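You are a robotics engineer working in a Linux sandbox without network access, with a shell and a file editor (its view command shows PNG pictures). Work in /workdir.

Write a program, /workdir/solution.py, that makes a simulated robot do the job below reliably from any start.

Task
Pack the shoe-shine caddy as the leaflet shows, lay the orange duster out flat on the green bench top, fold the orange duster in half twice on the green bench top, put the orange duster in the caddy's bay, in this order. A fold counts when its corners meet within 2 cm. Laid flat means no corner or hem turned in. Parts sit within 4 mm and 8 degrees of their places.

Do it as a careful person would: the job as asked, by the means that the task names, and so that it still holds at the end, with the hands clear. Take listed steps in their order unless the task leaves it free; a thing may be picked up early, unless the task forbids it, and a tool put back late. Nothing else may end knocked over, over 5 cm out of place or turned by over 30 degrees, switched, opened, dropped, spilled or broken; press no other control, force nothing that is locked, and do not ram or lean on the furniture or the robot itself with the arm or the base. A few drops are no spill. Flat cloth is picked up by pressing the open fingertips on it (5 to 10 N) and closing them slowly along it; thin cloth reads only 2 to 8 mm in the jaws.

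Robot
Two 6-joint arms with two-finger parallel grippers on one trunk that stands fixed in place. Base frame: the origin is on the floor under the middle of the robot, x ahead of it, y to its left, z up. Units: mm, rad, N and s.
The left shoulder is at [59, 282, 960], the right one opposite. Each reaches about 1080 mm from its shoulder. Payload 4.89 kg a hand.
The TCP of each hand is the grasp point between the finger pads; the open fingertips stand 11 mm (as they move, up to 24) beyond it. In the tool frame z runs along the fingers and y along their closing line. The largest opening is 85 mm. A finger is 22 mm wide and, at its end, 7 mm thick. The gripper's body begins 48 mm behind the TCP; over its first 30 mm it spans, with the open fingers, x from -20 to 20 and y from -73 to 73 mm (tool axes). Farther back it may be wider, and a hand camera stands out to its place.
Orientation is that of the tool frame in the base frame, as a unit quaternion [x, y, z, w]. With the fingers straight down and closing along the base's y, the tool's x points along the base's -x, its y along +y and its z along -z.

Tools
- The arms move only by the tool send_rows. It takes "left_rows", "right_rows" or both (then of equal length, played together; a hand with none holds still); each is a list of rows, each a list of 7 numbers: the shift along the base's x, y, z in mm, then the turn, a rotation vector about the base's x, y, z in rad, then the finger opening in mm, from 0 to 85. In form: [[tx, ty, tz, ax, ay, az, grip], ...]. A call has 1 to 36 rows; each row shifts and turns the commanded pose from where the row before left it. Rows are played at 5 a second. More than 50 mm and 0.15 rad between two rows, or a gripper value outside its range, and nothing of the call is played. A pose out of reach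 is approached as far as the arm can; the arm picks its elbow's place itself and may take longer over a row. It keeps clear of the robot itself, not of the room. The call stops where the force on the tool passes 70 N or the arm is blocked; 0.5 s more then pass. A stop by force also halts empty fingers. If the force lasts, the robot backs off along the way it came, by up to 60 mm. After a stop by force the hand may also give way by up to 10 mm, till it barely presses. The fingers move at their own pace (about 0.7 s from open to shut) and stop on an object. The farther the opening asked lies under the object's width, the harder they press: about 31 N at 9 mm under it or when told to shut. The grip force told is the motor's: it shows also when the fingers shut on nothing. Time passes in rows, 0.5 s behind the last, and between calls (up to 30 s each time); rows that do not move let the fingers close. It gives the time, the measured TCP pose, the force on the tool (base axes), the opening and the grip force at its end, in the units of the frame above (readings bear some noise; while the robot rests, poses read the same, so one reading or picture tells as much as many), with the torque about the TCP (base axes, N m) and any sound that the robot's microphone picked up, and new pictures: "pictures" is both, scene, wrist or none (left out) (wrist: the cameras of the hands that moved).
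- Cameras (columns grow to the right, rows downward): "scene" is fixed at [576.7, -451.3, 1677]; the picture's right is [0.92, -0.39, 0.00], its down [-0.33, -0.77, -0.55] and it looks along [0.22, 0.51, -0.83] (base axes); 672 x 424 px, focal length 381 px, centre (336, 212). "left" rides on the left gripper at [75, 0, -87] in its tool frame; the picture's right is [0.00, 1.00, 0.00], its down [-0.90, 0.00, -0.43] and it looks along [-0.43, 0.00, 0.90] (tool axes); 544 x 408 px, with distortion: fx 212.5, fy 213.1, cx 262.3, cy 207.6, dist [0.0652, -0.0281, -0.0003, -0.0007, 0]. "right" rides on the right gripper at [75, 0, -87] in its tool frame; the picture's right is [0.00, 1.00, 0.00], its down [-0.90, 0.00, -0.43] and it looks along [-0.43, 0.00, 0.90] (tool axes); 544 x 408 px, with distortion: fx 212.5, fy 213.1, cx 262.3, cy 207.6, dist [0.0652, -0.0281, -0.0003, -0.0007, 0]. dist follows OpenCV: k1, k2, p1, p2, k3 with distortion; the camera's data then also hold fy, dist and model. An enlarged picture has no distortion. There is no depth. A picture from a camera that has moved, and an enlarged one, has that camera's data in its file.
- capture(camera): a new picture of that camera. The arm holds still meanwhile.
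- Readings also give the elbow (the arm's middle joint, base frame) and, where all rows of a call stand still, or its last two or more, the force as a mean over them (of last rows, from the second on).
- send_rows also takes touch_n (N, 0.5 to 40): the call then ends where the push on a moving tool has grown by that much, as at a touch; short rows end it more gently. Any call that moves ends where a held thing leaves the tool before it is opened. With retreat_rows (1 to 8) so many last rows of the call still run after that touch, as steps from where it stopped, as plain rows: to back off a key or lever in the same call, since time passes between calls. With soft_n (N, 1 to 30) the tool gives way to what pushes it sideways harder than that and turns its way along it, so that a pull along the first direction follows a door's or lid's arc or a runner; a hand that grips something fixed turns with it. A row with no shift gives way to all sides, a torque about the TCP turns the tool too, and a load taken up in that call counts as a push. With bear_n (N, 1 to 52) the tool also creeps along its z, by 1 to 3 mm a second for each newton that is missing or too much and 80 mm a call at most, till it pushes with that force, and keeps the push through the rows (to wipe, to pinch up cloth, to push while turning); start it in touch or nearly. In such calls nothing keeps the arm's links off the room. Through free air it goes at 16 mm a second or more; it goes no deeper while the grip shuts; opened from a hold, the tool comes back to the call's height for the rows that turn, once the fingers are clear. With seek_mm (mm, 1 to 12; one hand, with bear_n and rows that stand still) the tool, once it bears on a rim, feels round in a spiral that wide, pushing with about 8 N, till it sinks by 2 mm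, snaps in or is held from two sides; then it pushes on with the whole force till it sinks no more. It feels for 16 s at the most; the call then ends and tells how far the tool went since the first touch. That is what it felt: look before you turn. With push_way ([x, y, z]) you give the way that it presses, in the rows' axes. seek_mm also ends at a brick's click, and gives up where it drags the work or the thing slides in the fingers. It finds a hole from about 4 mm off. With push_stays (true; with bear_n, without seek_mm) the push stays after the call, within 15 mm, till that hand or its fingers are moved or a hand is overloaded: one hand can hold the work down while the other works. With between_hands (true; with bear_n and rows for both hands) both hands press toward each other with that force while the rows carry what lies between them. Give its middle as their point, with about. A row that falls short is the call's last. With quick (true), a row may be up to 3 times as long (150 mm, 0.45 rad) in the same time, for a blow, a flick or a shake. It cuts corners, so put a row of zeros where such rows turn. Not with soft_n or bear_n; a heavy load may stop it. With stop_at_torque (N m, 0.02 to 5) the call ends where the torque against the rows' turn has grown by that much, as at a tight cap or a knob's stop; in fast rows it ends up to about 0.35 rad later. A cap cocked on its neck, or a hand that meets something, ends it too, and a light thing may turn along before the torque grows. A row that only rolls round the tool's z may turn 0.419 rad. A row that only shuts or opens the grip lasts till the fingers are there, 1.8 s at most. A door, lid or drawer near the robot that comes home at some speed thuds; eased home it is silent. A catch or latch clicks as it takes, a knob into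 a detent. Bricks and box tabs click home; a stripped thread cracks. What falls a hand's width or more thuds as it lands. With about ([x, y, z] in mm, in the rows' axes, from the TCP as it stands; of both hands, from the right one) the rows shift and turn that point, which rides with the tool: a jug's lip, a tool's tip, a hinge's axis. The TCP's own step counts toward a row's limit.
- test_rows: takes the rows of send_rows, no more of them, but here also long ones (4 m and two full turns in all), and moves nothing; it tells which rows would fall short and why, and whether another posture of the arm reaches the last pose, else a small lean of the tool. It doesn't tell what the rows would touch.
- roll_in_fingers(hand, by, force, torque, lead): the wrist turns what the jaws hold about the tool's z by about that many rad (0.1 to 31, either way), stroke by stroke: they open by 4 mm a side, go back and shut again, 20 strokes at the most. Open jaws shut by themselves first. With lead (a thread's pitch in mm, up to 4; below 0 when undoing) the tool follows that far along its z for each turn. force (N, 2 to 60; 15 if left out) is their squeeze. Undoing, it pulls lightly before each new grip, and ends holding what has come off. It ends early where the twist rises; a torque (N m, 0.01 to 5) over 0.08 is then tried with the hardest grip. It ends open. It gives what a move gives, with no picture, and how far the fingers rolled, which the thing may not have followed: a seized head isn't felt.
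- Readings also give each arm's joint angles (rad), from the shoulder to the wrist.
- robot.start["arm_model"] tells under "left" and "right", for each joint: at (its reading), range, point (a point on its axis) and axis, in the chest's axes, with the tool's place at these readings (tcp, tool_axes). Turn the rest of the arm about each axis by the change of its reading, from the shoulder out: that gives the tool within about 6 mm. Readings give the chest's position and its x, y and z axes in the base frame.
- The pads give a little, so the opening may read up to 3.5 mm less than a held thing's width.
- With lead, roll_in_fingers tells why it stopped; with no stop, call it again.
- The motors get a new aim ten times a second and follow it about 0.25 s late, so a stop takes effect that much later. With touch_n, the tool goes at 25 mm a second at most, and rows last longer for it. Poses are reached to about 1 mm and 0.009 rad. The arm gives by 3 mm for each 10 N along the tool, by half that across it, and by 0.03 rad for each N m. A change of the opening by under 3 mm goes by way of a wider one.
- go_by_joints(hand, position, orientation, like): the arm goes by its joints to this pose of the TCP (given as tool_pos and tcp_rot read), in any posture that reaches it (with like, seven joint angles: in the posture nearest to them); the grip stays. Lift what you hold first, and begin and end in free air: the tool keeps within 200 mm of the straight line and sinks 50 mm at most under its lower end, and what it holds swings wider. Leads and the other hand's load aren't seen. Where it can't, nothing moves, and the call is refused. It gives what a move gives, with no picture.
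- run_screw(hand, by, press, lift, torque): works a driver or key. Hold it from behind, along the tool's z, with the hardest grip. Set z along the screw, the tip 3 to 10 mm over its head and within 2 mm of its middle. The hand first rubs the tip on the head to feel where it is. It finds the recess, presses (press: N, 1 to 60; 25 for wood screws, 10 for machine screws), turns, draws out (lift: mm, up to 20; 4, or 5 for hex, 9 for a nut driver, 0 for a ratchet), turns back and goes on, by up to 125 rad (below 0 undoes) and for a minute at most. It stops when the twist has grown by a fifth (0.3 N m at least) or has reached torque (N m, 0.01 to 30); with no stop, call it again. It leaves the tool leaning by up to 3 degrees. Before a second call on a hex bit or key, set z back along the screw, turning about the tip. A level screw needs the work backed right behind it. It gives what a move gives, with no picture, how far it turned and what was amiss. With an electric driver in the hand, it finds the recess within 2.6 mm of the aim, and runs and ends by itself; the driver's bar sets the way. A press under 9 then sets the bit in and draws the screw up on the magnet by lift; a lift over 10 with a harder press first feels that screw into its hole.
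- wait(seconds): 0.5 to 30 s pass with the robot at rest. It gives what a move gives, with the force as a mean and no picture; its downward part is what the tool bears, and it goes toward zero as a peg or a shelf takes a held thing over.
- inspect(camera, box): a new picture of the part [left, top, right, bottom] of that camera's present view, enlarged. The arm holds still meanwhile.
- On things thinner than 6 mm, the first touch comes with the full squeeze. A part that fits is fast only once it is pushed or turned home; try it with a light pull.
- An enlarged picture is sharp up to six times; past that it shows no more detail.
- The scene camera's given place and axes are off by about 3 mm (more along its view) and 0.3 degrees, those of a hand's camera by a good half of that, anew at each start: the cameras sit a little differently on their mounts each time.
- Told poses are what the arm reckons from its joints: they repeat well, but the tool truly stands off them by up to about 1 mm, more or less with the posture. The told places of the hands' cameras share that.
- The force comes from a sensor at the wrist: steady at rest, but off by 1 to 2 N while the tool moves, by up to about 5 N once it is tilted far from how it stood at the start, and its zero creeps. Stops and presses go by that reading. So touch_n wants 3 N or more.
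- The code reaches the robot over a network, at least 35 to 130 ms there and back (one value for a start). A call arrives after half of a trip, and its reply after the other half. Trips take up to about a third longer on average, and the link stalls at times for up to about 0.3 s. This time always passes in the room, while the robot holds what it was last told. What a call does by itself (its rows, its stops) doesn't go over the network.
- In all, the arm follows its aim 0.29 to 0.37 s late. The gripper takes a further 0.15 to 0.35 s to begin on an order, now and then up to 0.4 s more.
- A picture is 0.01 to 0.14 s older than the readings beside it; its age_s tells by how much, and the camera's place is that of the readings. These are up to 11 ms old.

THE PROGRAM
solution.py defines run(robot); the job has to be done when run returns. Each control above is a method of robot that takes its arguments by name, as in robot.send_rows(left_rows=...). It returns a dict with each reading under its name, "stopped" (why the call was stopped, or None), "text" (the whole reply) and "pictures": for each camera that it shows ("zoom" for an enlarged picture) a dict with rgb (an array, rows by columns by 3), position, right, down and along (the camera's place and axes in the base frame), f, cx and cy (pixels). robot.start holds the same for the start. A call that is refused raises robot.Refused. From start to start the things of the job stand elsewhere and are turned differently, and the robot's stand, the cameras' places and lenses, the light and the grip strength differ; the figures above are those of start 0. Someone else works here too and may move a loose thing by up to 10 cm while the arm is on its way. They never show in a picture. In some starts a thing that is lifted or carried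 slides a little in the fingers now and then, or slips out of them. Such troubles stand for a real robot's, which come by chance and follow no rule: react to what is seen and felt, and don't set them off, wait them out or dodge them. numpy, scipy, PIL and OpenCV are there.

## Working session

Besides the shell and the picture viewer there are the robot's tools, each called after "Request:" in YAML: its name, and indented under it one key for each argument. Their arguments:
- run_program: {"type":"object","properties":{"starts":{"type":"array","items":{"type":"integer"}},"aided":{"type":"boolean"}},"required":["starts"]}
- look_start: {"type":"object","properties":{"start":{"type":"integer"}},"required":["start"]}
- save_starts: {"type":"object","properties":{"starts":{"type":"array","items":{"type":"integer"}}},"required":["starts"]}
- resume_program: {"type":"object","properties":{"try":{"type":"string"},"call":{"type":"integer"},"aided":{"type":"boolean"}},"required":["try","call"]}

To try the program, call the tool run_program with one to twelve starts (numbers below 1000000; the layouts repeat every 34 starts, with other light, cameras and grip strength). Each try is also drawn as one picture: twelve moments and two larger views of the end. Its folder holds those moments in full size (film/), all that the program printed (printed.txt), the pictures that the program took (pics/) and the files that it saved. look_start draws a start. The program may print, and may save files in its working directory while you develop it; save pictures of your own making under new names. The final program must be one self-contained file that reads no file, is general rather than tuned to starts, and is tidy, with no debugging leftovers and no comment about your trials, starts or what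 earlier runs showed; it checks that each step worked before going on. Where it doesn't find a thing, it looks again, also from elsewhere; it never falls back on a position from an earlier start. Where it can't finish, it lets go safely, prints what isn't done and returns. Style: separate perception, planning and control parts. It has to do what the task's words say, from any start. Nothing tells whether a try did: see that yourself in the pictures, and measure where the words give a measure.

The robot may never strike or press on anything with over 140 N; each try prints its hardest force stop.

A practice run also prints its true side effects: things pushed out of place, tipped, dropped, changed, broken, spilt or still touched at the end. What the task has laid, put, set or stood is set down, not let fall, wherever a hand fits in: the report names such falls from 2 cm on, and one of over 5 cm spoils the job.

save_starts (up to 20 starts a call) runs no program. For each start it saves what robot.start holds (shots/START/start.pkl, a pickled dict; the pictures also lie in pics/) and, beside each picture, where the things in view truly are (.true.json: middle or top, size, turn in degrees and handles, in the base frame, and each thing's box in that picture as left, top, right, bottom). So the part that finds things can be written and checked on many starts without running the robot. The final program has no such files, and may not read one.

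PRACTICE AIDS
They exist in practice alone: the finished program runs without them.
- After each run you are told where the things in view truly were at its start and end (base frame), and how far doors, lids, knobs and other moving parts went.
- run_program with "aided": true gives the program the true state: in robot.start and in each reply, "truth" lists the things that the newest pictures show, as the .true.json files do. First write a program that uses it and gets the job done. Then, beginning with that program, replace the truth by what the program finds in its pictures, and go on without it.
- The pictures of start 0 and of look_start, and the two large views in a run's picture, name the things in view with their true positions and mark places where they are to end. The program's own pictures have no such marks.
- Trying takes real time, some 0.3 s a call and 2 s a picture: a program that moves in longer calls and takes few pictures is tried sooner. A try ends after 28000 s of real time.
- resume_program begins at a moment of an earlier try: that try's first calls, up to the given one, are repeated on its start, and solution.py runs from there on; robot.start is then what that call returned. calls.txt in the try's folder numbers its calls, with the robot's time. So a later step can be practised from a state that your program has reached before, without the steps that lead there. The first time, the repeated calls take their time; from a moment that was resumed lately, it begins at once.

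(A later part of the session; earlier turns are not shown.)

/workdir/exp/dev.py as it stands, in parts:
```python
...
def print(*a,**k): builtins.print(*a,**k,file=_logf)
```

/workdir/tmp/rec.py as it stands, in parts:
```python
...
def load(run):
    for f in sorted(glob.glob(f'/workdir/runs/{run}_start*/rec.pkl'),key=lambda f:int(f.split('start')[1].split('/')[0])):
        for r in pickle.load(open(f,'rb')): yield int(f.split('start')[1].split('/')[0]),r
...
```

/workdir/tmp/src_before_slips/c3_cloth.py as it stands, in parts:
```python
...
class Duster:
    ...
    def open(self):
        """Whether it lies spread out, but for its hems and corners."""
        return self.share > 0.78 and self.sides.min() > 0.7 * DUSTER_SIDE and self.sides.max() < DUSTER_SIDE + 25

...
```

```bash
cd /workdir; cat src/f_cloth_plan.py
```

```text
# ======================================================================================
# Planning: the duster
# ======================================================================================

SIDES = {"left": 1.0, "right": -1.0}
CLOTH_Z = BENCH_Z + 2
ROLL_TILL = 24.0


def fingers_at(arm, point, yaw, width=0.0, lean=(0.0, 0.0), level=False):
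    """The pose with the fingertips at a point, leant outward no more than the reach asks for; or None.
    With level, it leans only so that both fingertips stay equally high."""
    outward = unit((point - arm.base)[:2])
    way = heading(yaw) * np.sign(heading(yaw) @ outward) if level else outward
    for extra in np.arange(0, 0.62 if level else 1.1, 0.05):
        pose = Pose(np.zeros(3), yaw, lean + extra * way)
        low_corner = FINGER_HALF * abs(pose.rot[2, 0]) * UP
        pose = pose.moved(point + low_corner - fingertip(width) * pose.rot[:, 2])
        if arm.reaches(pose) and arm.solve(pose)[0][2] > 0.42:
            return pose
    return None


def tip_of(pose, width=0.0):
    return pose.pos + fingertip(width) * pose.rot[:, 2]


def paths_are_clear(arms, scene, paths, width, margin=4.0):
    """Whether hands that go through their poses in step keep clear of each other and of the things."""
    if any(pose is None for path in paths.values() for pose in path):
        return False
    fixed = [(frame, piece) for frame, piece in scene.things() + scene.room() + [TRUNK] if piece not in (BENCH_TOP, BAY)]
    for poses in zip(*paths.values()):
        poses = dict(zip(paths, poses))
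        for hand, pose in poses.items():
            second = arms[other(hand)]
            pieces = arm_pieces(second, poses.get(other(hand)) or parked_pose(second, scene))
            crowded = np.linalg.norm((pose.pos - second.base)[:2]) < 315
            if crowded or clearance(arms[hand], pose, width, fixed + pieces) < margin:
                return False
    return True


def leaning_cost(paths):
    return sum(max(pose.lean @ pose.lean for pose in path) for path in paths.values())


@dataclass(frozen=True, eq=False)
class Pinch:
    """A hold on the duster: the jaws close along `inward`, from a hem or fold at `edge` into the cloth."""
    edge: np.ndarray
    inward: np.ndarray
    opening: float = 36.0
    outside: float = 0.0  # how far beyond the edge the outer pad comes down
    force: float = 7.0
    step: float = 0.0  # how much lower the outer fingertip has to be, to touch the bench beside a stack
    z: float = CLOTH_Z

    def roll(self, opening):
        return self.step / (max(opening, ROLL_TILL) + 7)

    @property
    def taken(self):
        """The length of cloth that ends up between the pads."""
        return self.opening - self.outside

    def poses(self, arm):
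        """The poses that set the open fingertips on it, the camera on one side or the other."""
        point = at(self.edge + (self.opening / 2 - self.outside) * self.inward, self.z)
        yaws = (wound(arm, Pose(point, angle_of(self.inward) + turn)).yaw for turn in (np.pi / 2, -np.pi / 2))
        poses = (fingers_at(arm, point, yaw, self.opening, self.roll(self.opening) * self.inward, True) for yaw in yaws)
        return [pose for pose in poses if pose and hover(arm, pose)]


@dataclass
class Handling:
    """One hand or two pinch the duster and take it along their paths."""
    pinches: dict
    grips: dict
    paths: dict
    cost: float

    @property
    def force(self):
        return max(pinch.force for pinch in self.pinches.values())

    @property
    def way(self):
        return next(iter(self.pinches.values())).inward


def by_ease(plans):
    return sorted(filter(None, plans), key=lambda plan: plan.cost)


def easiest(plans):
    return next(iter(by_ease(plans)), None)


def best_handling(arms, scene, pinches, paths_for, width=0.0, near=None):
    """The easiest way to take these pinches along paths_for(grips), or None. It may be told where the hands are."""
    handlings = []
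    for poses in itertools.product(*(pinch.poses(arms[hand]) for hand, pinch in pinches.items())):
        grips = dict(zip(pinches, poses))
        paths = paths_for(grips)
        whole = {hand: [hover(arms[hand], grips[hand]), grips[hand], *paths[hand]] for hand in grips}
        if paths_are_clear(arms, scene, whole, max(width, *(pinch.opening for pinch in pinches.values()))):
            cost = sum(6 * grips[hand].lean @ grips[hand].lean + max(strain(arms[hand], pose) for pose in path) / 8
                       + (near[hand].turn_to(grips[hand]) + np.linalg.norm(near[hand].pos - grips[hand].pos) / 300 if near else 0)
                       for hand, path in whole.items())
            handlings.append(Handling(pinches, grips, paths, cost + leaning_cost(paths)))
    return easiest(handlings)


@dataclass(frozen=True, eq=False)
class Site:
    """A free square of the bench, on which the duster is drawn out."""
    middle: np.ndarray
    yaw: float

    # Where the fingertips pass as they draw it toward the robot: ahead of the middle, and over the bench.
    DRAW = ((185, 285), (110, 215), (30, 130), (-50, 55), (-110, 14))

    def point(self, ahead, left, height):
        return at(self.middle + turn2(self.yaw) @ (ahead, left), BENCH_Z + height)

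    def paths(self, arms, yaws, span, stations):
        """Each hand's poses through some stations, the two a span apart."""
        return {hand: [fingers_at(arms[hand], self.point(ahead, SIDES[hand] * span / 2, height), yaw)
                       for ahead, height in stations] for hand, yaw in yaws.items()}


def find_sites(arms, scene, near):
    """Sites that both hands can work on, the best first; those beside `near` are liked better."""
    half = DUSTER_SIDE / 2
    rim = Prism(half, half, 0, 0).rim(0)[:, :2]
    rim = np.linspace(rim, np.roll(rim, 1, 0), 7).reshape(-1, 2)
    roomy = []
    for middle in Grid(scene.bench + half, scene.bench + BENCH_SIZE - half, 25.0).points(0)[..., :2].reshape(-1, 2):
        for yaw in (-0.5, -0.25, 0.0, 0.25, 0.5) if abs(middle[1]) < 520 and 400 < middle[0] < 900 else ():
            points = middle + rim @ turn2(yaw).T
            if scene.on_bench(points, 40).all():
                points = np.c_[points, np.full(len(points), BENCH_Z + 10)]
                room = min(piece.distance(into(frame, points)).min() for frame, piece in scene.things())
                if room > 35:
                    roomy.append((Site(middle, yaw), room))

    def cost(site, room):
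        far = max(np.linalg.norm((site.point(half, SIDES[hand] * half, 0) - arms[hand].base)[:2]) for hand in HANDS)
        close = min(np.linalg.norm((site.point(-half, y, 0) - arm.base)[:2]) for arm in arms.values() for y in (-half, 0, half))
        across = scene.side_of(site.middle) != scene.side_of(near)
        return ((max(far - 840, 0) / 100) ** 2 + (max(370 - close, 0) / 50) ** 2 + (max(90 - room, 0) / 50) ** 2
                + 1.5 * across + site.yaw ** 2)

    def workable(site):
        yaws = {hand: site.yaw - SIDES[hand] * np.pi / 2 for hand in HANDS}
        return paths_are_clear(arms, scene, site.paths(arms, yaws, DUSTER_SIDE, site.DRAW), 40, 15)

    def within_reach(site):
        corners = {hand: site.point(half + 10, SIDES[hand] * half, 0)[:2] for hand in HANDS}
        return all(Pinch(corner, unit(site.middle - corner)).poses(arms[hand]) for hand, corner in corners.items())

    sites = [site for site, _ in sorted(roomy, key=lambda one: cost(*one))]
    return filter(workable, itertools.chain(filter(within_reach, sites), sites))


def corner_pinches(corner, toward):
    """Pinches at a corner, the best first, each with the way of the hem that leads from it toward a point."""
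    if corner.before @ corner.after > 0.5 or corner.score < 0.15:
        along = left_of(corner.inward) * np.sign(left_of(corner.inward) @ (toward - corner.tip))
        return [(Pinch(corner.tip, corner.inward, opening), along) for opening in (44.0, 54.0)]
    hems = [turn2(turn) @ corner.inward for turn in (np.pi / 4, -np.pi / 4)]
    inward, along = sorted(hems, key=lambda hem: hem @ (toward - corner.tip))
    pinches = (Pinch(corner.tip + ALONG_HEM * along, inward), Pinch(corner.tip, corner.inward, 44.0),
               Pinch(corner.tip + ALONG_HEM * inward, along))
    return [(pinch, along) for pinch in pinches]


def plan_spread(arms, scene, site, left, right, misses):
    """Lift the duster by two corners till it hangs over the site, and draw it out there.
    A hand that has missed a corner tries another pinch."""
    pinches, hems = {}, {}
    for hand, corner, second in (("left", left, right), ("right", right, left)):
        within_reach = [one for one in corner_pinches(corner, second.tip) if one[0].poses(arms[hand])]
        if not within_reach:
            return None
        pinches[hand], hems[hand] = within_reach[misses[hand] % len(within_reach)]

    def paths_for(grips):
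        tips = {hand: tip_of(pose)[:2] for hand, pose in grips.items()}
        middle, line = (tips["left"] + tips["right"]) / 2, tips["left"] - tips["right"]
        turn = wrap(site.yaw + np.pi / 2 - angle_of(line))
        turns = {hand: turn + wrap(angle_of(line) - angle_of(-SIDES[hand] * hems[hand])) for hand in HANDS}
        goal = site.point(site.DRAW[0][0], 0, 0)[:2]
        lift = {hand: [fingers_at(arms[hand], at(middle + share * (goal - middle) + SIDES[hand] * turn2(share * turn) @ line / 2,
                                                 BENCH_Z + height), grips[hand].yaw + share * turns[hand])
                       for share, height in ((0, 60), (0.1, 200), (0.3, 290), (0.55, 300), (0.8, 300))] for hand in HANDS}
        draw = site.paths(arms, {hand: grips[hand].yaw + turns[hand] for hand in HANDS}, np.linalg.norm(line), site.DRAW)
        return {hand: lift[hand] + draw[hand] for hand in HANDS}

    return best_handling(arms, scene, pinches, paths_for)


def pair_promise(duster, a, b):
    """How likely two tips are to be the ends of one hem, and to leave the duster flat when spread."""
    distance = np.linalg.norm(a.tip - b.tip)
    if distance < 95:
        return 0.0
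    ends = [np.linalg.norm(duster.outline - corner.tip, axis=1).argmin() for corner in (a, b)]
    around = abs(wrap(ends[0] - ends[1], len(duster.outline)))
    one_hem = abs(around - DUSTER_SIDE) < 25 and distance > 0.85 * around
    return ((0.06 + a.score) * (0.06 + b.score) * min(distance / 180, 1.0)
            * (3.0 if one_hem else 0.05 if distance > DUSTER_SIDE + 15 else 1.0))


def plan_spreads(arms, scene, site, duster, misses):
    """Two-handed spreads that can be done, the most promising first. The far corners are liked best:
    they trailed in the last spread, and to draw the duster out by them turns it over."""
    def promise(a, b):
        trailing = np.clip(((a.tip + b.tip) / 2 - duster.middle) @ heading(site.yaw) / 130, -1, 1)
        return pair_promise(duster, a, b) * (1 + 0.4 * unit(a.tip - b.tip) @ across) * (8.0 if duster.open else 2.0) ** trailing

    across = left_of(heading(site.yaw))
    pairs = [(a, b) for a, b in itertools.permutations(duster.corners[:8], 2)
             if unit(a.tip - b.tip) @ across > -0.3 and promise(a, b) > 0]
    pairs.sort(key=lambda pair: -promise(*pair))
    beside = scene.side_of(duster.middle) == scene.side_of(site.middle)
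    return filter(None, (plan_spread(arms, scene, site, *pair, misses) for pair in pairs[:24] if beside))


def plan_move(arms, scene, site, pinch):
    """Take the duster up with one hand and draw it out over the site, passing over the bay if need be."""
    def handling(hand, aside):
        points = [at(pinch.edge, BENCH_Z + 80), at(pinch.edge, BENCH_Z + 330)]
        sides = scene.side_of(pinch.edge), scene.side_of(site.middle)
        if sides[0] != sides[1]:
            points += [out_of(scene.caddy, (-120, 190 * side, 400)) for side in (sides[0], 0, sides[1])]
        points += [site.point(ahead, aside * SIDES[hand], height) for ahead, height in ((70, 370), (20, 230), (-40, 110), (-110, 14))]
        pans = np.array([angle_of(point - arms[hand].base) for point in points])
        return best_handling(arms, scene, {hand: pinch}, lambda grips: {
            hand: [fingers_at(arms[hand], point, grips[hand].yaw + pan) for point, pan in zip(points, pans - pans[0])]})

    return easiest(handling(hand, aside) for hand in HANDS for aside in (0, 70))


def plan_lowering(arms, scene, site, hand, start):
    """Poses that lay down what hangs from a hand: on the site if it can, else close by, else none."""
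    tip = tip_of(start)
    inward = unit((arms[hand].base - tip)[:2])
    goals = [site.point(-60, aside * SIDES[hand], 0) for aside in (0, 70, 130)] + [tip[:2] + 60 * inward, tip]
    paths = ([fingers_at(arms[hand], at(xy, z), start.yaw) for xy, z in
              (((tip[:2] + goal[:2]) / 2, tip[2]), (goal, BENCH_Z + 70), (goal, scene.floor_at(goal) + 14))] for goal in goals)
    return next((path for path in paths if paths_are_clear(arms, scene, {hand: path}, 40)), [start])


STROKE = dict(shut=12.0, wide=84.0, clear=2.0, force=6.0)


def plan_strokes(arms, scene, rims, outward, near=None, z=CLOTH_Z):
    """Each hand holds the duster down with one fingertip while the other, just clear of it,
    strokes what is curled up or turned in out to a point of the rim; or None."""
    shut, wide = STROKE["shut"], STROKE["wide"]
    pinches = {hand: Pinch(rim, -outward, shut, shut - wide, STROKE["force"], step=-STROKE["clear"], z=z)
               for hand, rim in rims.items()}
    shift = at((wide - shut) / 2 * outward, fingertip(wide) - fingertip(shut))
    return best_handling(arms, scene, pinches, lambda grips: {hand: [grip.moved(shift)] for hand, grip in grips.items()}, wide, near)


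def plan_stroke(arms, scene, rim, outward, z=CLOTH_Z, near=None):
    """One stroke by either hand, aslant if need be; or None."""
    plans = (easiest(plan_strokes(arms, scene, {hand: rim}, turn2(slant) @ outward, near, z) for hand in HANDS)
             for slant in (0, 0.4, -0.4, 0.8, -0.8))
    return next(filter(None, plans), None)


def plan_turn(arms, scene, pinches, length, style):
    """Turn the pinched hem over like a page, to lie so far from where it is; or None."""
    def path(hand, grip):
        pinch = pinches[hand]
        radius = length / 2 - pinch.taken
        for share in np.linspace(0, 1, 9)[1:]:
            ahead = length / 2 - radius * np.cos(np.pi * share) - style["short"] * share
            height = style["low"] * share + style["high"] * radius * np.sin(np.pi * share)
            yield fingers_at(arms[hand], at(pinch.edge + ahead * pinch.inward, CLOTH_Z + height), grip.yaw,
                             lean=-style["pitch"] * share * pinch.inward)

    return best_handling(arms, scene, pinches, lambda grips: {hand: list(path(hand, grip)) for hand, grip in grips.items()})


FIRST = dict(opening=36.0, pitch=0.0, low=10.0, short=12.0, high=0.8)


def plan_first_fold(arms, scene, site, duster):
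    """Both hands take the far corners over to the near ones, or else the other way.
    It is done in a way that leaves the second fold within reach; or None."""
    def handling(tips, hands):
        along, way = unit(tips[1] - tips[0]), unit(tips[2] + tips[3] - tips[0] - tips[1])
        edges = tips[0] + ALONG_HEM * along, tips[1] - ALONG_HEM * along
        return plan_turn(arms, scene, {hand: Pinch(edge, way, FIRST["opening"]) for hand, edge in zip(hands, edges)}, DUSTER_SIDE, FIRST)

    def leads_on(fold):
        halved = Duster.oblong(duster.middle + DUSTER_SIDE / 4 * fold.way, fold.way, DUSTER_SIDE / 2, DUSTER_SIDE)
        return any(plan_second_folds(arms, scene, halved, -fold.way))

    folds = by_ease(handling(np.roll(duster.tips, first, 0), hands) for first in range(4) for hands in (HANDS, HANDS[::-1]))
    return next((fold for sense in (-1, 1) for fold in folds
                 if sense * fold.way @ heading(site.yaw) > 0.7 and leads_on(fold)), None)


TURN = dict(opening=48.0, outside=5.0, force=14.0, pitch=0.8, low=12.0, short=5.0, high=0.85, shift=12.0, step=2.0)


def plan_second_folds(arms, scene, duster, spine):
    """One hand takes both layers at a short end and turns it over.
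    Gives the ways to do so that leave the bay within reach, the easiest first."""
    def handling(hand, start, end):
        pinch = Pinch(start + TURN["shift"] * spine, unit(end - start), TURN["opening"], TURN["outside"], TURN["force"], step=TURN["step"])
        return plan_turn(arms, scene, {hand: pinch}, np.linalg.norm(end - start), TURN)

    def leads_on(fold):
        packet = Duster.oblong(duster.middle + DUSTER_SIDE / 4 * fold.way, spine, DUSTER_SIDE / 2, DUSTER_SIDE / 2)
        return plan_stow(arms, scene, packet, fold.way - spine)

    ends = duster.side_middles[int(duster.sides[1] < duster.sides[0])::2]
    return filter(leads_on, by_ease(easiest(handling(hand, *pair) for hand in HANDS) for pair in (ends, ends[::-1])))


STOW = dict(slant=0.9, opening=62.0, outside=6.0, force=12.0, step=3.0, end=35.0)


def plan_stow(arms, scene, duster, loose):
    """Pinch the folded duster where its four corners meet, on the side `loose`, carry it to the bay and draw it
    out there, square to the walls; or None."""
    middle = duster.tips.mean(0)
    tip = duster.tips[(duster.tips @ loose).argmax()]
    pinch = Pinch(tip, unit(middle - tip), STOW["opening"], STOW["outside"], STOW["force"], step=STOW["step"])
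    held = tip + pinch.taken * pinch.inward
    hanging = ((duster.outline - held) @ pinch.inward).max()

    def handling(hand, turn, pitch):
        back = turn2(turn) @ pinch.inward
        end = out_of(scene.caddy, at(BAY.middle, 0))[:2] + (held - middle) @ pinch.inward * back
        draw = [at(end + STOW["slant"] * min(height - STOW["end"], hanging) * back, BENCH_Z + CADDY_FLOOR + height)
                for height in (hanging + 75, hanging + 9, hanging / 2, STOW["end"])]
        lift = [at(held + ahead * pinch.inward, BENCH_Z + z)
                for ahead, z in ((5, 30), (0.3 * hanging, hanging), (0.3 * hanging, hanging + 90))]
        stations = list(zip([*lift, (lift[-1] + draw[0]) / 2, *draw], (0, 0, 0, 0.5, 1, 1, 1, 1), (0.1, 1, 1, 1, 1, 1, 0.5, 0.1)))
        return best_handling(arms, scene, {hand: pinch}, lambda grips: {
            hand: [fingers_at(arms[hand], point, grips[hand].yaw + share * turn, lean=-pitch * steep * turn2(share * turn) @ pinch.inward)
                   for point, share, steep in stations]})

    turns = wrap(yaw_of(scene.caddy) + np.arange(4) * np.pi / 2 - angle_of(duster.tips[1] - duster.tips[0]))
    plans = (easiest(handling(hand, turn, pitch) for hand in HANDS for turn in turns) for pitch in (0.8, 0.4, 0.0))
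    return next(filter(None, plans), None)
```

```bash
cd /workdir; cat src/c3_cloth.py; cat exp/c0.py exp/v.py exp/c1.py
```

```text
# ======================================================================================
# Perception: the duster
# ======================================================================================

ALONG_HEM = 13.0  # from a corner to the middle of the fingers that work on it
FLAT = 10.0  # how far a hem or corner of the flat duster may seem to fall short


def orangeness(rgb):
    """Above zero on the duster, below it on the green bench; half-way at the border."""
    rgb = rgb.astype(np.float32)
    return (rgb[..., 0] - 1.1 * rgb[..., 1]) / (rgb[..., 0] + rgb[..., 1] + 20.0)


@dataclass
class Corner:
    """A sharp tip of the duster's outline. Its two sides run from it in the outline's sense."""
    tip: np.ndarray
    before: np.ndarray
    after: np.ndarray
    score: float

    @property
    def inward(self):
        return unit(self.before + self.after)


def trace_outline(mask, grid):
    """The largest outline of a mask, anticlockwise in the base frame, a point each mm."""
    contours, _ = cv2.findContours(mask.astype(np.uint8), cv2.RETR_EXTERNAL, cv2.CHAIN_APPROX_NONE)
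    if not contours:
        return None
    line = grid.place(max(contours, key=cv2.contourArea)[:, 0, ::-1])
    if len(line) < 50:
        return None
    line = ndimage.gaussian_filter1d(line, 1.0, axis=0, mode="wrap")
    if cv2.contourArea(line.astype(np.float32), True) < 0:
        line = line[::-1]
    line = np.vstack([line, line[:1]])
    run = np.r_[0, np.cumsum(np.linalg.norm(np.diff(line, axis=0), axis=1))]
    marks = np.arange(0, run[-1], 1.0)
    return np.c_[np.interp(marks, run, line[:, 0]), np.interp(marks, run, line[:, 1])]


def fit_line(points):
    """A point of the line, its way from the first point to the last, and the misfit."""
    middle = points.mean(0)
    _, spread, axes = np.linalg.svd(points - middle, full_matrices=False)
    way = axes[0] * np.sign((points[-1] - points[0]) @ axes[0])
    return middle, way, spread[1] / np.sqrt(len(points))


def cross2(a, b):
    return a[..., 0] * b[..., 1] - a[..., 1] * b[..., 0]


def find_corners(outline):
    """The outline's tips, best first: sharp, square ones with straight sides score near 1."""
    count = len(outline)
    back, forth = np.roll(outline, 9, 0) - outline, np.roll(outline, -9, 0) - outline
    bend = np.pi - np.arctan2(cross2(forth, back), np.sum(forth * back, 1)) % (2 * np.pi)
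    peaks = (bend == ndimage.maximum_filter1d(bend, 19, mode="wrap")) & (bend > 0.6)
    corners = []
    for i in np.flatnonzero(peaks):
        sides = [outline[(i + sense * np.arange(4, 46)) % count] for sense in (-1, 1)]
        (a, way_a, _), (b, way_b, _) = [fit_line(side[:16]) for side in sides]
        if cross2(way_b, way_a) < 0.25:
            continue
        tip = a + way_a * cross2(b - a, way_b) / cross2(way_a, way_b)
        (_, before, misfit_a), (_, after, misfit_b) = [fit_line(side) for side in sides]
        opening = np.arctan2(cross2(after, before), after @ before)
        blunt = max(np.linalg.norm(outline - tip, axis=1).min() - 1.0, 0.0)
        skew = (opening - np.pi / 2) / (0.3 if opening > np.pi / 2 else 0.5)
        flaws = skew ** 2 + (blunt / 1.5) ** 2 + (misfit_a ** 2 + misfit_b ** 2) / 1.2 ** 2
        corners.append(Corner(tip if blunt < 3 else outline[i], before, after, float(1 / (1 + flaws))))
    return sorted(corners, key=lambda corner: -corner.score)


@dataclass
class Flaw:
    """A hem or corner that falls short of the full square."""
    way: np.ndarray  # out of the square
    depth: float
    spots: list  # points of the square's rim, each with the depth there


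@dataclass
class Duster:
    """The duster as it shows from above."""
    outline: np.ndarray
    whole: bool = True  # whether the sight took in all of it
    shadows: callable = None  # gives how dark the thin shadows on it are, at some points

    @staticmethod
    def oblong(middle, way, length, width):
        """How it would show, neatly folded."""
        rim = Prism(length / 2, width / 2, 0, 0).rim(0)[:, :2]
        outline = np.linspace(rim, np.roll(rim, -1, 0), 100, endpoint=False).swapaxes(0, 1).reshape(-1, 2)
        return Duster(middle + outline @ turn2(angle_of(way)).T)

    @cached_property
    def share(self):
        """The part of its full area that it covers."""
        return cv2.contourArea(self.outline.astype(np.float32)) / DUSTER_SIDE ** 2

    @cached_property
    def middle(self):
        return (self.outline.min(0) + self.outline.max(0)) / 2

    @cached_property
    def corners(self):
        return find_corners(self.outline)

    @cached_property
    def yaws(self):
        """The ways out of the four sides of the smallest box round it."""
        return np.radians(cv2.minAreaRect(self.outline.astype(np.float32))[2]) + np.arange(4) * np.pi / 2

    @cached_property
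    def tips(self):
        """The outermost points toward the corners of that box, anticlockwise."""
        return self.outline[(self.outline @ heading(self.yaws + np.pi / 4)).argmax(0)]

    @property
    def sides(self):
        return np.linalg.norm(np.roll(self.tips, -1, 0) - self.tips, axis=1)

    @property
    def side_middles(self):
        return (np.roll(self.tips, -1, 0) + self.tips) / 2

    @property
    def diagonals(self):
        return np.linalg.norm(self.tips[:2] - self.tips[2:], axis=1)

    def inset(self, point):
        """How far a point lies inside its outline."""
        return cv2.pointPolygonTest(self.outline.astype(np.float32), tuple(map(float, point)), True)

    def misfit(self, length, width):
        """By how much its sides and diagonals differ from those of an oblong, at the most."""
        return max(np.abs(np.sort(self.sides) - (width, width, length, length)).max(),
                   np.abs(self.diagonals - np.hypot(length, width)).max())

    @property
    def open(self):
        """Whether it lies spread out, but for its hems and corners."""
        return self.share > 0.78 and self.sides.min() > 0.7 * DUSTER_SIDE and self.sides.max() < DUSTER_SIDE + 25

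    def reach(self, yaw, across):
        """Where the outline begins and ends along a way, on a line so far to its left."""
        local = self.outline @ turn2(yaw)
        off = np.abs(local[:, 1] - across)
        along = local[off < off.min() + 1.0, 0]
        return along.min(), along.max()

    @cached_property
    def flaws(self):
        """How far each hem and each corner may be turned in. What a width lacks is laid to both its ends."""
        flaws = []
        for yaw in self.yaws:
            across = self.outline @ left_of(heading(yaw))
            stations = np.linspace(across.min() + 18, across.max() - 18, 4)
            spans = np.array([self.reach(yaw, y) for y in stations])
            depths = DUSTER_SIDE - np.ptp(spans, axis=1)
            rim = np.c_[spans[:, 0] + DUSTER_SIDE, stations] @ turn2(yaw).T
            flaws.append(Flaw(heading(yaw), depths[1:3].max(), [spot for spot in zip(rim, depths) if spot[1] > 4]))
        for yaw in self.yaws + np.pi / 4:
            chord = (self.outline @ heading(yaw)).max() - 20
            low, high = self.reach(yaw - np.pi / 2, chord)
            depth = (high - low) / 2 - 20
            flaws.append(Flaw(heading(yaw), depth, [(turn2(yaw) @ (chord + 20 + depth, -(low + high) / 2), depth)]))
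        return flaws

    def flap_shows(self, flaw):
        """Whether something lies turned in on top there: its edge then casts a shadow."""
        aside = np.arange(-10, 11, 5)[:, None] * left_of(flaw.way)
        bands = (rim - (depth + np.arange(3, depth + 14))[:, None, None] * flaw.way + aside for rim, depth in flaw.spots)
        return any(np.median(self.shadows(band).max(0)) > 0.1 for band in bands)

    @property
    def turned_in(self):
        if not self.open:
            return np.inf
        return max(0.7 * self.misfit(DUSTER_SIDE, DUSTER_SIDE), *(flaw.depth for flaw in self.flaws))

    def lanes(self, way):
        """The ends and the middle of the side that faces a way, and the way square out of that side."""
        side = np.argmax((self.side_middles - self.middle) @ way)
        a, b = self.tips[side], self.tips[(side + 1) % 4]
        along = unit(b - a)
        return [a + ALONG_HEM * along, (a + b) / 2, b - ALONG_HEM * along], -left_of(along)

    def curl(self, rim, outward):
        """How far in from a point of the rim the shadow of a turned-back hem or fold lies; 0 if there is none."""
        depths = np.arange(6, 92)
        lane = rim - depths[:, None, None] * outward + np.arange(-6, 7, 3)[:, None] * left_of(outward)
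        shadow = np.median(ndimage.maximum_filter1d(self.shadows(lane), 5, axis=0), axis=1)
        return depths[shadow > 0.14].max(initial=2) - 2


def thin_shadows(rgb, mask):
    """How much darker than its surroundings each pixel well inside a mask is."""
    light = cv2.GaussianBlur(np.log(rgb[..., :2].sum(2, dtype=np.float32) + 10), (0, 0), 1.0)
    core = ndimage.binary_erosion(mask, iterations=4)
    return (ndimage.grey_closing(light * core, 11) - light) * core


def find_duster(sight, scene, z):
    """The duster's outline on the level plane at height z, or None."""
    hidden, wooden = sight.hidden.copy(), np.zeros_like(sight.hidden)
    for frame, piece in scene.things():
        sight.cover(wooden if piece in (BAY, *BAY_WALLS) else hidden, out_of(frame, piece.corners))
    orange = sight.likeness["orange"]
    if not (orange > 0.7).any():
        return None
    warmth = sight.tones[..., 1] + 0.35 * sight.tones[..., 0]  # the same in light and in shade
    warmer_than_wood = warmth - np.median(warmth[orange > 0.7]) + 0.1
    dye = np.where(wooden, warmer_than_wood > 0, orange + sight.likeness["brown"] + sight.likeness["red"])
    border = np.where(wooden, warmer_than_wood, orangeness(sight.rgb) - 0.03)

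    def dyed_patch(grid, iterations):
        points = grid.points(z)
        dyed = (sight.sample(dye, points) > 0.5) & sight.shows(points, hidden) & scene.on_bench(points[..., :2], -3)
        return largest_patch(ndimage.binary_opening(dyed, iterations=iterations)), points

    coarse = Grid(scene.bench - 20, scene.bench + BENCH_SIZE, 4.0)
    patch, points = dyed_patch(coarse, 1)
    if sight.sample(orange, points)[patch].sum() * coarse.step ** 2 < 2000:
        return None
    grid = Grid(points[patch].min(0)[:2] - 120, points[patch].max(0)[:2] + 120, 1.0)
    patch, points = dyed_patch(grid, 2)
    mask = ndimage.binary_dilation(patch, iterations=4) & (sight.sample(border, points) > 0)
    mask = ndimage.binary_opening(ndimage.binary_fill_holes(ndimage.binary_closing(mask, iterations=2)))
    outline = trace_outline(mask, grid)
    cut = ndimage.binary_dilation(mask, iterations=3) & ~sight.shows(points)
    shadows = partial(grid.read, thin_shadows(sight.sample(sight.rgb, points), mask))
    return None if outline is None else Duster(outline, not cut.any(), shadows)
SPY=PLACE=None; SEEN=[]; VERB=0; RNG=np.random.default_rng(START)
np.set_printoptions(precision=1,suppress=True,linewidth=200)
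def own(): return np.array(SPY.truth['orange duster']['own_corners'])
def which(p):
    d=np.linalg.norm(own()[:,:2]-p[:2],axis=1); return f'{d.argmin()}' if d.min()<22 else '-'
def ints(a): return np.round(a).astype(int).tolist()
def gaps(way):
    C=own(); pairs=min(([(0,1),(2,3)],[(0,3),(1,2)]),key=lambda ps:sum(np.linalg.norm(C[i]-C[j]) for i,j in ps))
    out=[]
    for i,j in sorted(pairs,key=lambda p:-C[p[0],1]):
        v=(C[i]-C[j])*np.sign(C[i,2]-C[j,2]+1e-3); out.append(ints([v[:2]@way,v[:2]@left_of(way),v[2]]))
    return out
def spreadof(): C=own(); return f'SPREAD {np.linalg.norm(C[:,None]-C,axis=2).max():.0f} xy {np.linalg.norm(C[:,None,:2]-C[:,:2],axis=2).max():.0f}'
def packet(way,spine):
    C=own(); P=(C-C[C[:,2].argmin()])[np.argsort(C[:,2])]; return spreadof(),ints(np.c_[P[:,:2]@way,P[:,:2]@spine,P[:,2]][1:])
def cloth_note(tag,part=None,*a):
    R=SPY; H=PLACE.hands; head=f"[{R.n}] {tag}"
    if tag=='seen':
        d=a[0]; t=R.truth['orange duster']; C=own(); SEEN.append((R.n,d.outline,t,PLACE.hands.mounts))
        if d.open: x=f"in {d.turned_in:.0f} true {ints(np.linalg.norm(C-np.roll(C,-1,0),axis=1)-270)} z {ints(C[:,2]-741)}"
        elif min(d.misfit(270,135),d.misfit(135,135))<25: x=f"{ints(np.r_[d.sides,d.diagonals])} top {t['top_z']}"
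        else: x=' '.join(f'{which(k.tip)}:{k.score:.1f}' for k in d.corners[:4])
        print(head,f"{d.share:.2f}/{t['lies_open']}",x,'' if d.whole else 'CUT')
    elif tag=='plan': cloth_note.plan=' '.join(f"{h[0]}:{which(p.edge)}" for h,p in a[0].pinches.items())
    elif tag=='pinched': print(head,cloth_note.plan,*[f"w{H.width(h)} g{H.squeeze(h):.0f}" for h,p in a[0].pinches.items()])
    elif tag in('laid','lifted'): print(head,*[f"{h[0]} w{H.width(h)}" for h in a[0].pinches])
    elif tag=='flaw': print('    wipe',f"{np.degrees(wrap(angle_of(a[0].way)-a[1].yaw)):.0f}deg",ints([d for _,d in a[0].spots]))
    elif tag=='wiped' and VERB: print(head,H.force(a[0].holder),H.force(other(a[0].holder)),H.pose(other(a[0].holder)).pos)
    elif tag=='flat': print('FLAT')
    elif tag=='fold1': print('FOLD1',*gaps(a[0]))
    elif tag=='fold2': print('FOLD2',*packet(*a))
    elif tag=='stowed':
        hd,d,F=a; (h,p),=hd.pinches.items(); w=-turn2(hd.paths[h][-1].yaw-hd.grips[h].yaw)@p.inward
        print('STOWED',*packet(w,left_of(w)),'wall',ints(BAY.side_distance(into(F.scene.caddy,np.c_[d.outline,0*d.outline[:,0]])).max()),'turn',ints(np.degrees(wrap(d.yaws[0]-yaw_of(F.scene.caddy),np.pi/2))))
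        tip=d.tips[(d.tips@w).argmax()]; inw=unit(d.tips.mean(0)-tip)
        F.place.travel(h,hd.paths[h][-1].moved(70*UP),8.); F.cloth.pat(h,[tip+x*inw for x in (45,28,12)],757); F.look(8); print('PAT',*packet(w,left_of(w)))
note=cloth_note
REC=[]; CUR={}; BUDGET=[250,1300]
def state():
    t=SPY.truth['orange duster']; return dict(n=SPY.n,C=own(),open=t['lies_open'],top=t['top_z'])
def record(kind,**k): REC.append(dict(kind=kind,after=state(),**k)); pickle.dump(REC,open('rec.pkl','wb'))
def vnote(tag,part=None,*a):
    H=PLACE.hands
    if tag=='stowedx': pass
    elif tag=='turned': CUR.update(spine=a[1],width=CUR['w'])
    elif tag=='laid': CUR['w']=H.width(next(iter(a[0].paths))); cloth_note(tag,part,*a)
    elif tag=='neaten':
        d,way,length,F=a; rims,out=d.lanes(way); curls=[int(d.curl(r,out)) for r in rims]
        if length>200: record('fold1',way=way); print('FOLD1',curls,*gaps(way))
        else: record('fold2',way=way,**CUR); print('FOLD2',curls if (rims[0]-rims[2])@CUR['spine']<0 else curls[::-1],*packet(way,CUR['spine']))
    elif tag=='stowed':
        hd,d,F,way,spine=a; (h,p),=hd.pinches.items(); T=turn2(hd.paths[h][-1].yaw-hd.grips[h].yaw); way,spine=T@way,T@spine
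        def show(d): record('stow',way=way,spine=spine,corner=STOW['corner'],width=CUR['w']); print('STOWED',*packet(way,spine),'wall',ints(BAY.side_distance(into(F.scene.caddy,np.c_[d.outline,0*d.outline[:,0]])).max()),'turn',ints(np.degrees(wrap(d.yaws[0]-yaw_of(F.scene.caddy),np.pi/2))))
        show(d)
        if d.misfit(135,135)<40:
            tip=d.tips[(d.tips@(way-spine)).argmax()]; out=unit(tip-d.tips.mean(0))
            if not STOW['corner']: rims,o=d.lanes(-way); F.cloth.stroke_out(rims[1],o,0,757); show(F.look(8))
            F.cloth.stroke_out(tip-3*out,out,0,757); show(F.look(8))
    else:
        cloth_note(tag,part,*a)
        if tag=='seen' and (SPY.n>BUDGET[0] or time.time()-SPY.t0>BUDGET[1]): raise KeyError('budget')
note=vnote
def vary():
    STOW.update(corner=START in (1,3,5,7,10,16)); TURN.update(opening=42. if START in (1,2,5,6,10,14) else 48.); print(STOW['corner'],TURN['opening'])
def cloth(place):
    try: Folder(place).finish()
    except KeyError as e: print(e)
def run(robot):
    global SPY,PLACE
    SPY=R=Spy(robot); PLACE=place=Workplace(R); vary()
    try:
        place.get_bearings(); place.calibrate('right'); place.calibrate('left'); cloth(place)
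    except Trouble as e: print('GAVE UP',e)
    finally:
        pickle.dump(SEEN,open('seen.pkl','wb')); R.save(); print('real',time.time()-R.t0)
```

```bash
cd /workdir; cp tmp/src_before_slips/c2_things.py src/c2_things.py; cat tmp/common.py tmp/pp.py; python3 - <<'E'
import pickle
L=pickle.load(open('runs/018_start1/log.pkl','rb'))
for n,c,p,t in L:
    if 113<=n<=125 and t:
        for x in t:
            if x['name'] in('brown dauber',): print(n,c,x); break
E
cd tmp; python3 pp.py "018_start1:brown dauber:106:143:55"
```

```text
import glob,pickle,json,os,sys
def load_src(*names):
    return ''.join(open(f).read() for f in sorted(glob.glob('/workdir/src/*.py')) if not names or os.path.basename(f)[0] in names)
def truth(i):
    T={}
    for c in ('scene','left','right'):
        for t in json.load(open(f'/workdir/shots/{i}/pics/000_{c}.true.json'))['things']: T[t['name']]=t
    return T
def start(i): return pickle.load(open(f'/workdir/shots/{i}/start.pkl','rb'))
def sheet(ims,cols,out='/workdir/tmp/a.png'):
    import numpy as np,cv2
    H=max(i.shape[0] for i in ims);W=max(i.shape[1] for i in ims)
    rows=(len(ims)+cols-1)//cols
    M=np.zeros((rows*H,cols*W,3),np.uint8)
    for k,i in enumerate(ims): M[k//cols*H:k//cols*H+i.shape[0],k%cols*W:k%cols*W+i.shape[1]]=i if i.ndim==3 else i[...,None]
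    cv2.imwrite(out,M[:,:,::-1])
# pp.py run_start name from to R : crops round a thing
from common import *
import cv2
exec(load_src('a','b'))
ims=[]
for spec in sys.argv[1:]:
    r,name,a,b,R=spec.split(':'); L=pickle.load(open(f'/workdir/runs/{r}/log.pkl','rb'))
    for n,c,p,t in L:
        T=[x for x in t or [] if name in x['name']]
        if not T or not int(a)<=n<=int(b): continue
        v=View(p); m=np.array(T[0]['centre']); px=v.project(m[None])[0]; Q=float(R)*v.focal[0]/np.linalg.norm(m-v.origin)
        if not v.sees(m[None],3)[0]: continue
        M=np.float32([[150/Q,0,150-px[0]*150/Q],[0,150/Q,150-px[1]*150/Q]]); im=cv2.warpAffine(p['rgb'],M,(300,300),flags=cv2.INTER_CUBIC)
        cv2.putText(im,f'{r[-2:]}/{n}',(2,14),0,.5,(255,255,0)); ims.append(im)
sheet(ims[:int(os.environ.get('N',15))],int(os.environ.get('C',5)))
116 zoom {'name': 'brown dauber', 'centre': [595.0, -157.0, 775.0], 'size': [24.0, 24.0, 56.0], 'yaw': -83.0, 'tilt': 91, 'foot_top_z': [758.0, 791.0]}
118 zoom {'name': 'brown dauber', 'centre': [595.0, -157.0, 775.0], 'size': [24.0, 24.0, 56.0], 'yaw': -83.0, 'tilt': 91, 'foot_top_z': [758.0, 791.0]}
120 zoom {'name': 'brown dauber', 'centre': [595.0, -157.0, 775.0], 'size': [24.0, 24.0, 56.0], 'yaw': -83.0, 'tilt': 91, 'foot_top_z': [758.0, 791.0]}
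122 zoom {'name': 'brown dauber', 'centre': [595.0, -157.0, 775.0], 'size': [24.0, 24.0, 56.0], 'yaw': -83.0, 'tilt': 91, 'foot_top_z': [758.0, 791.0]}
124 zoom {'name': 'brown dauber', 'centre': [595.0, -157.0, 775.0], 'size': [24.0, 24.0, 56.0], 'yaw': -83.0, 'tilt': 91, 'foot_top_z': [758.0, 791.0]}
```

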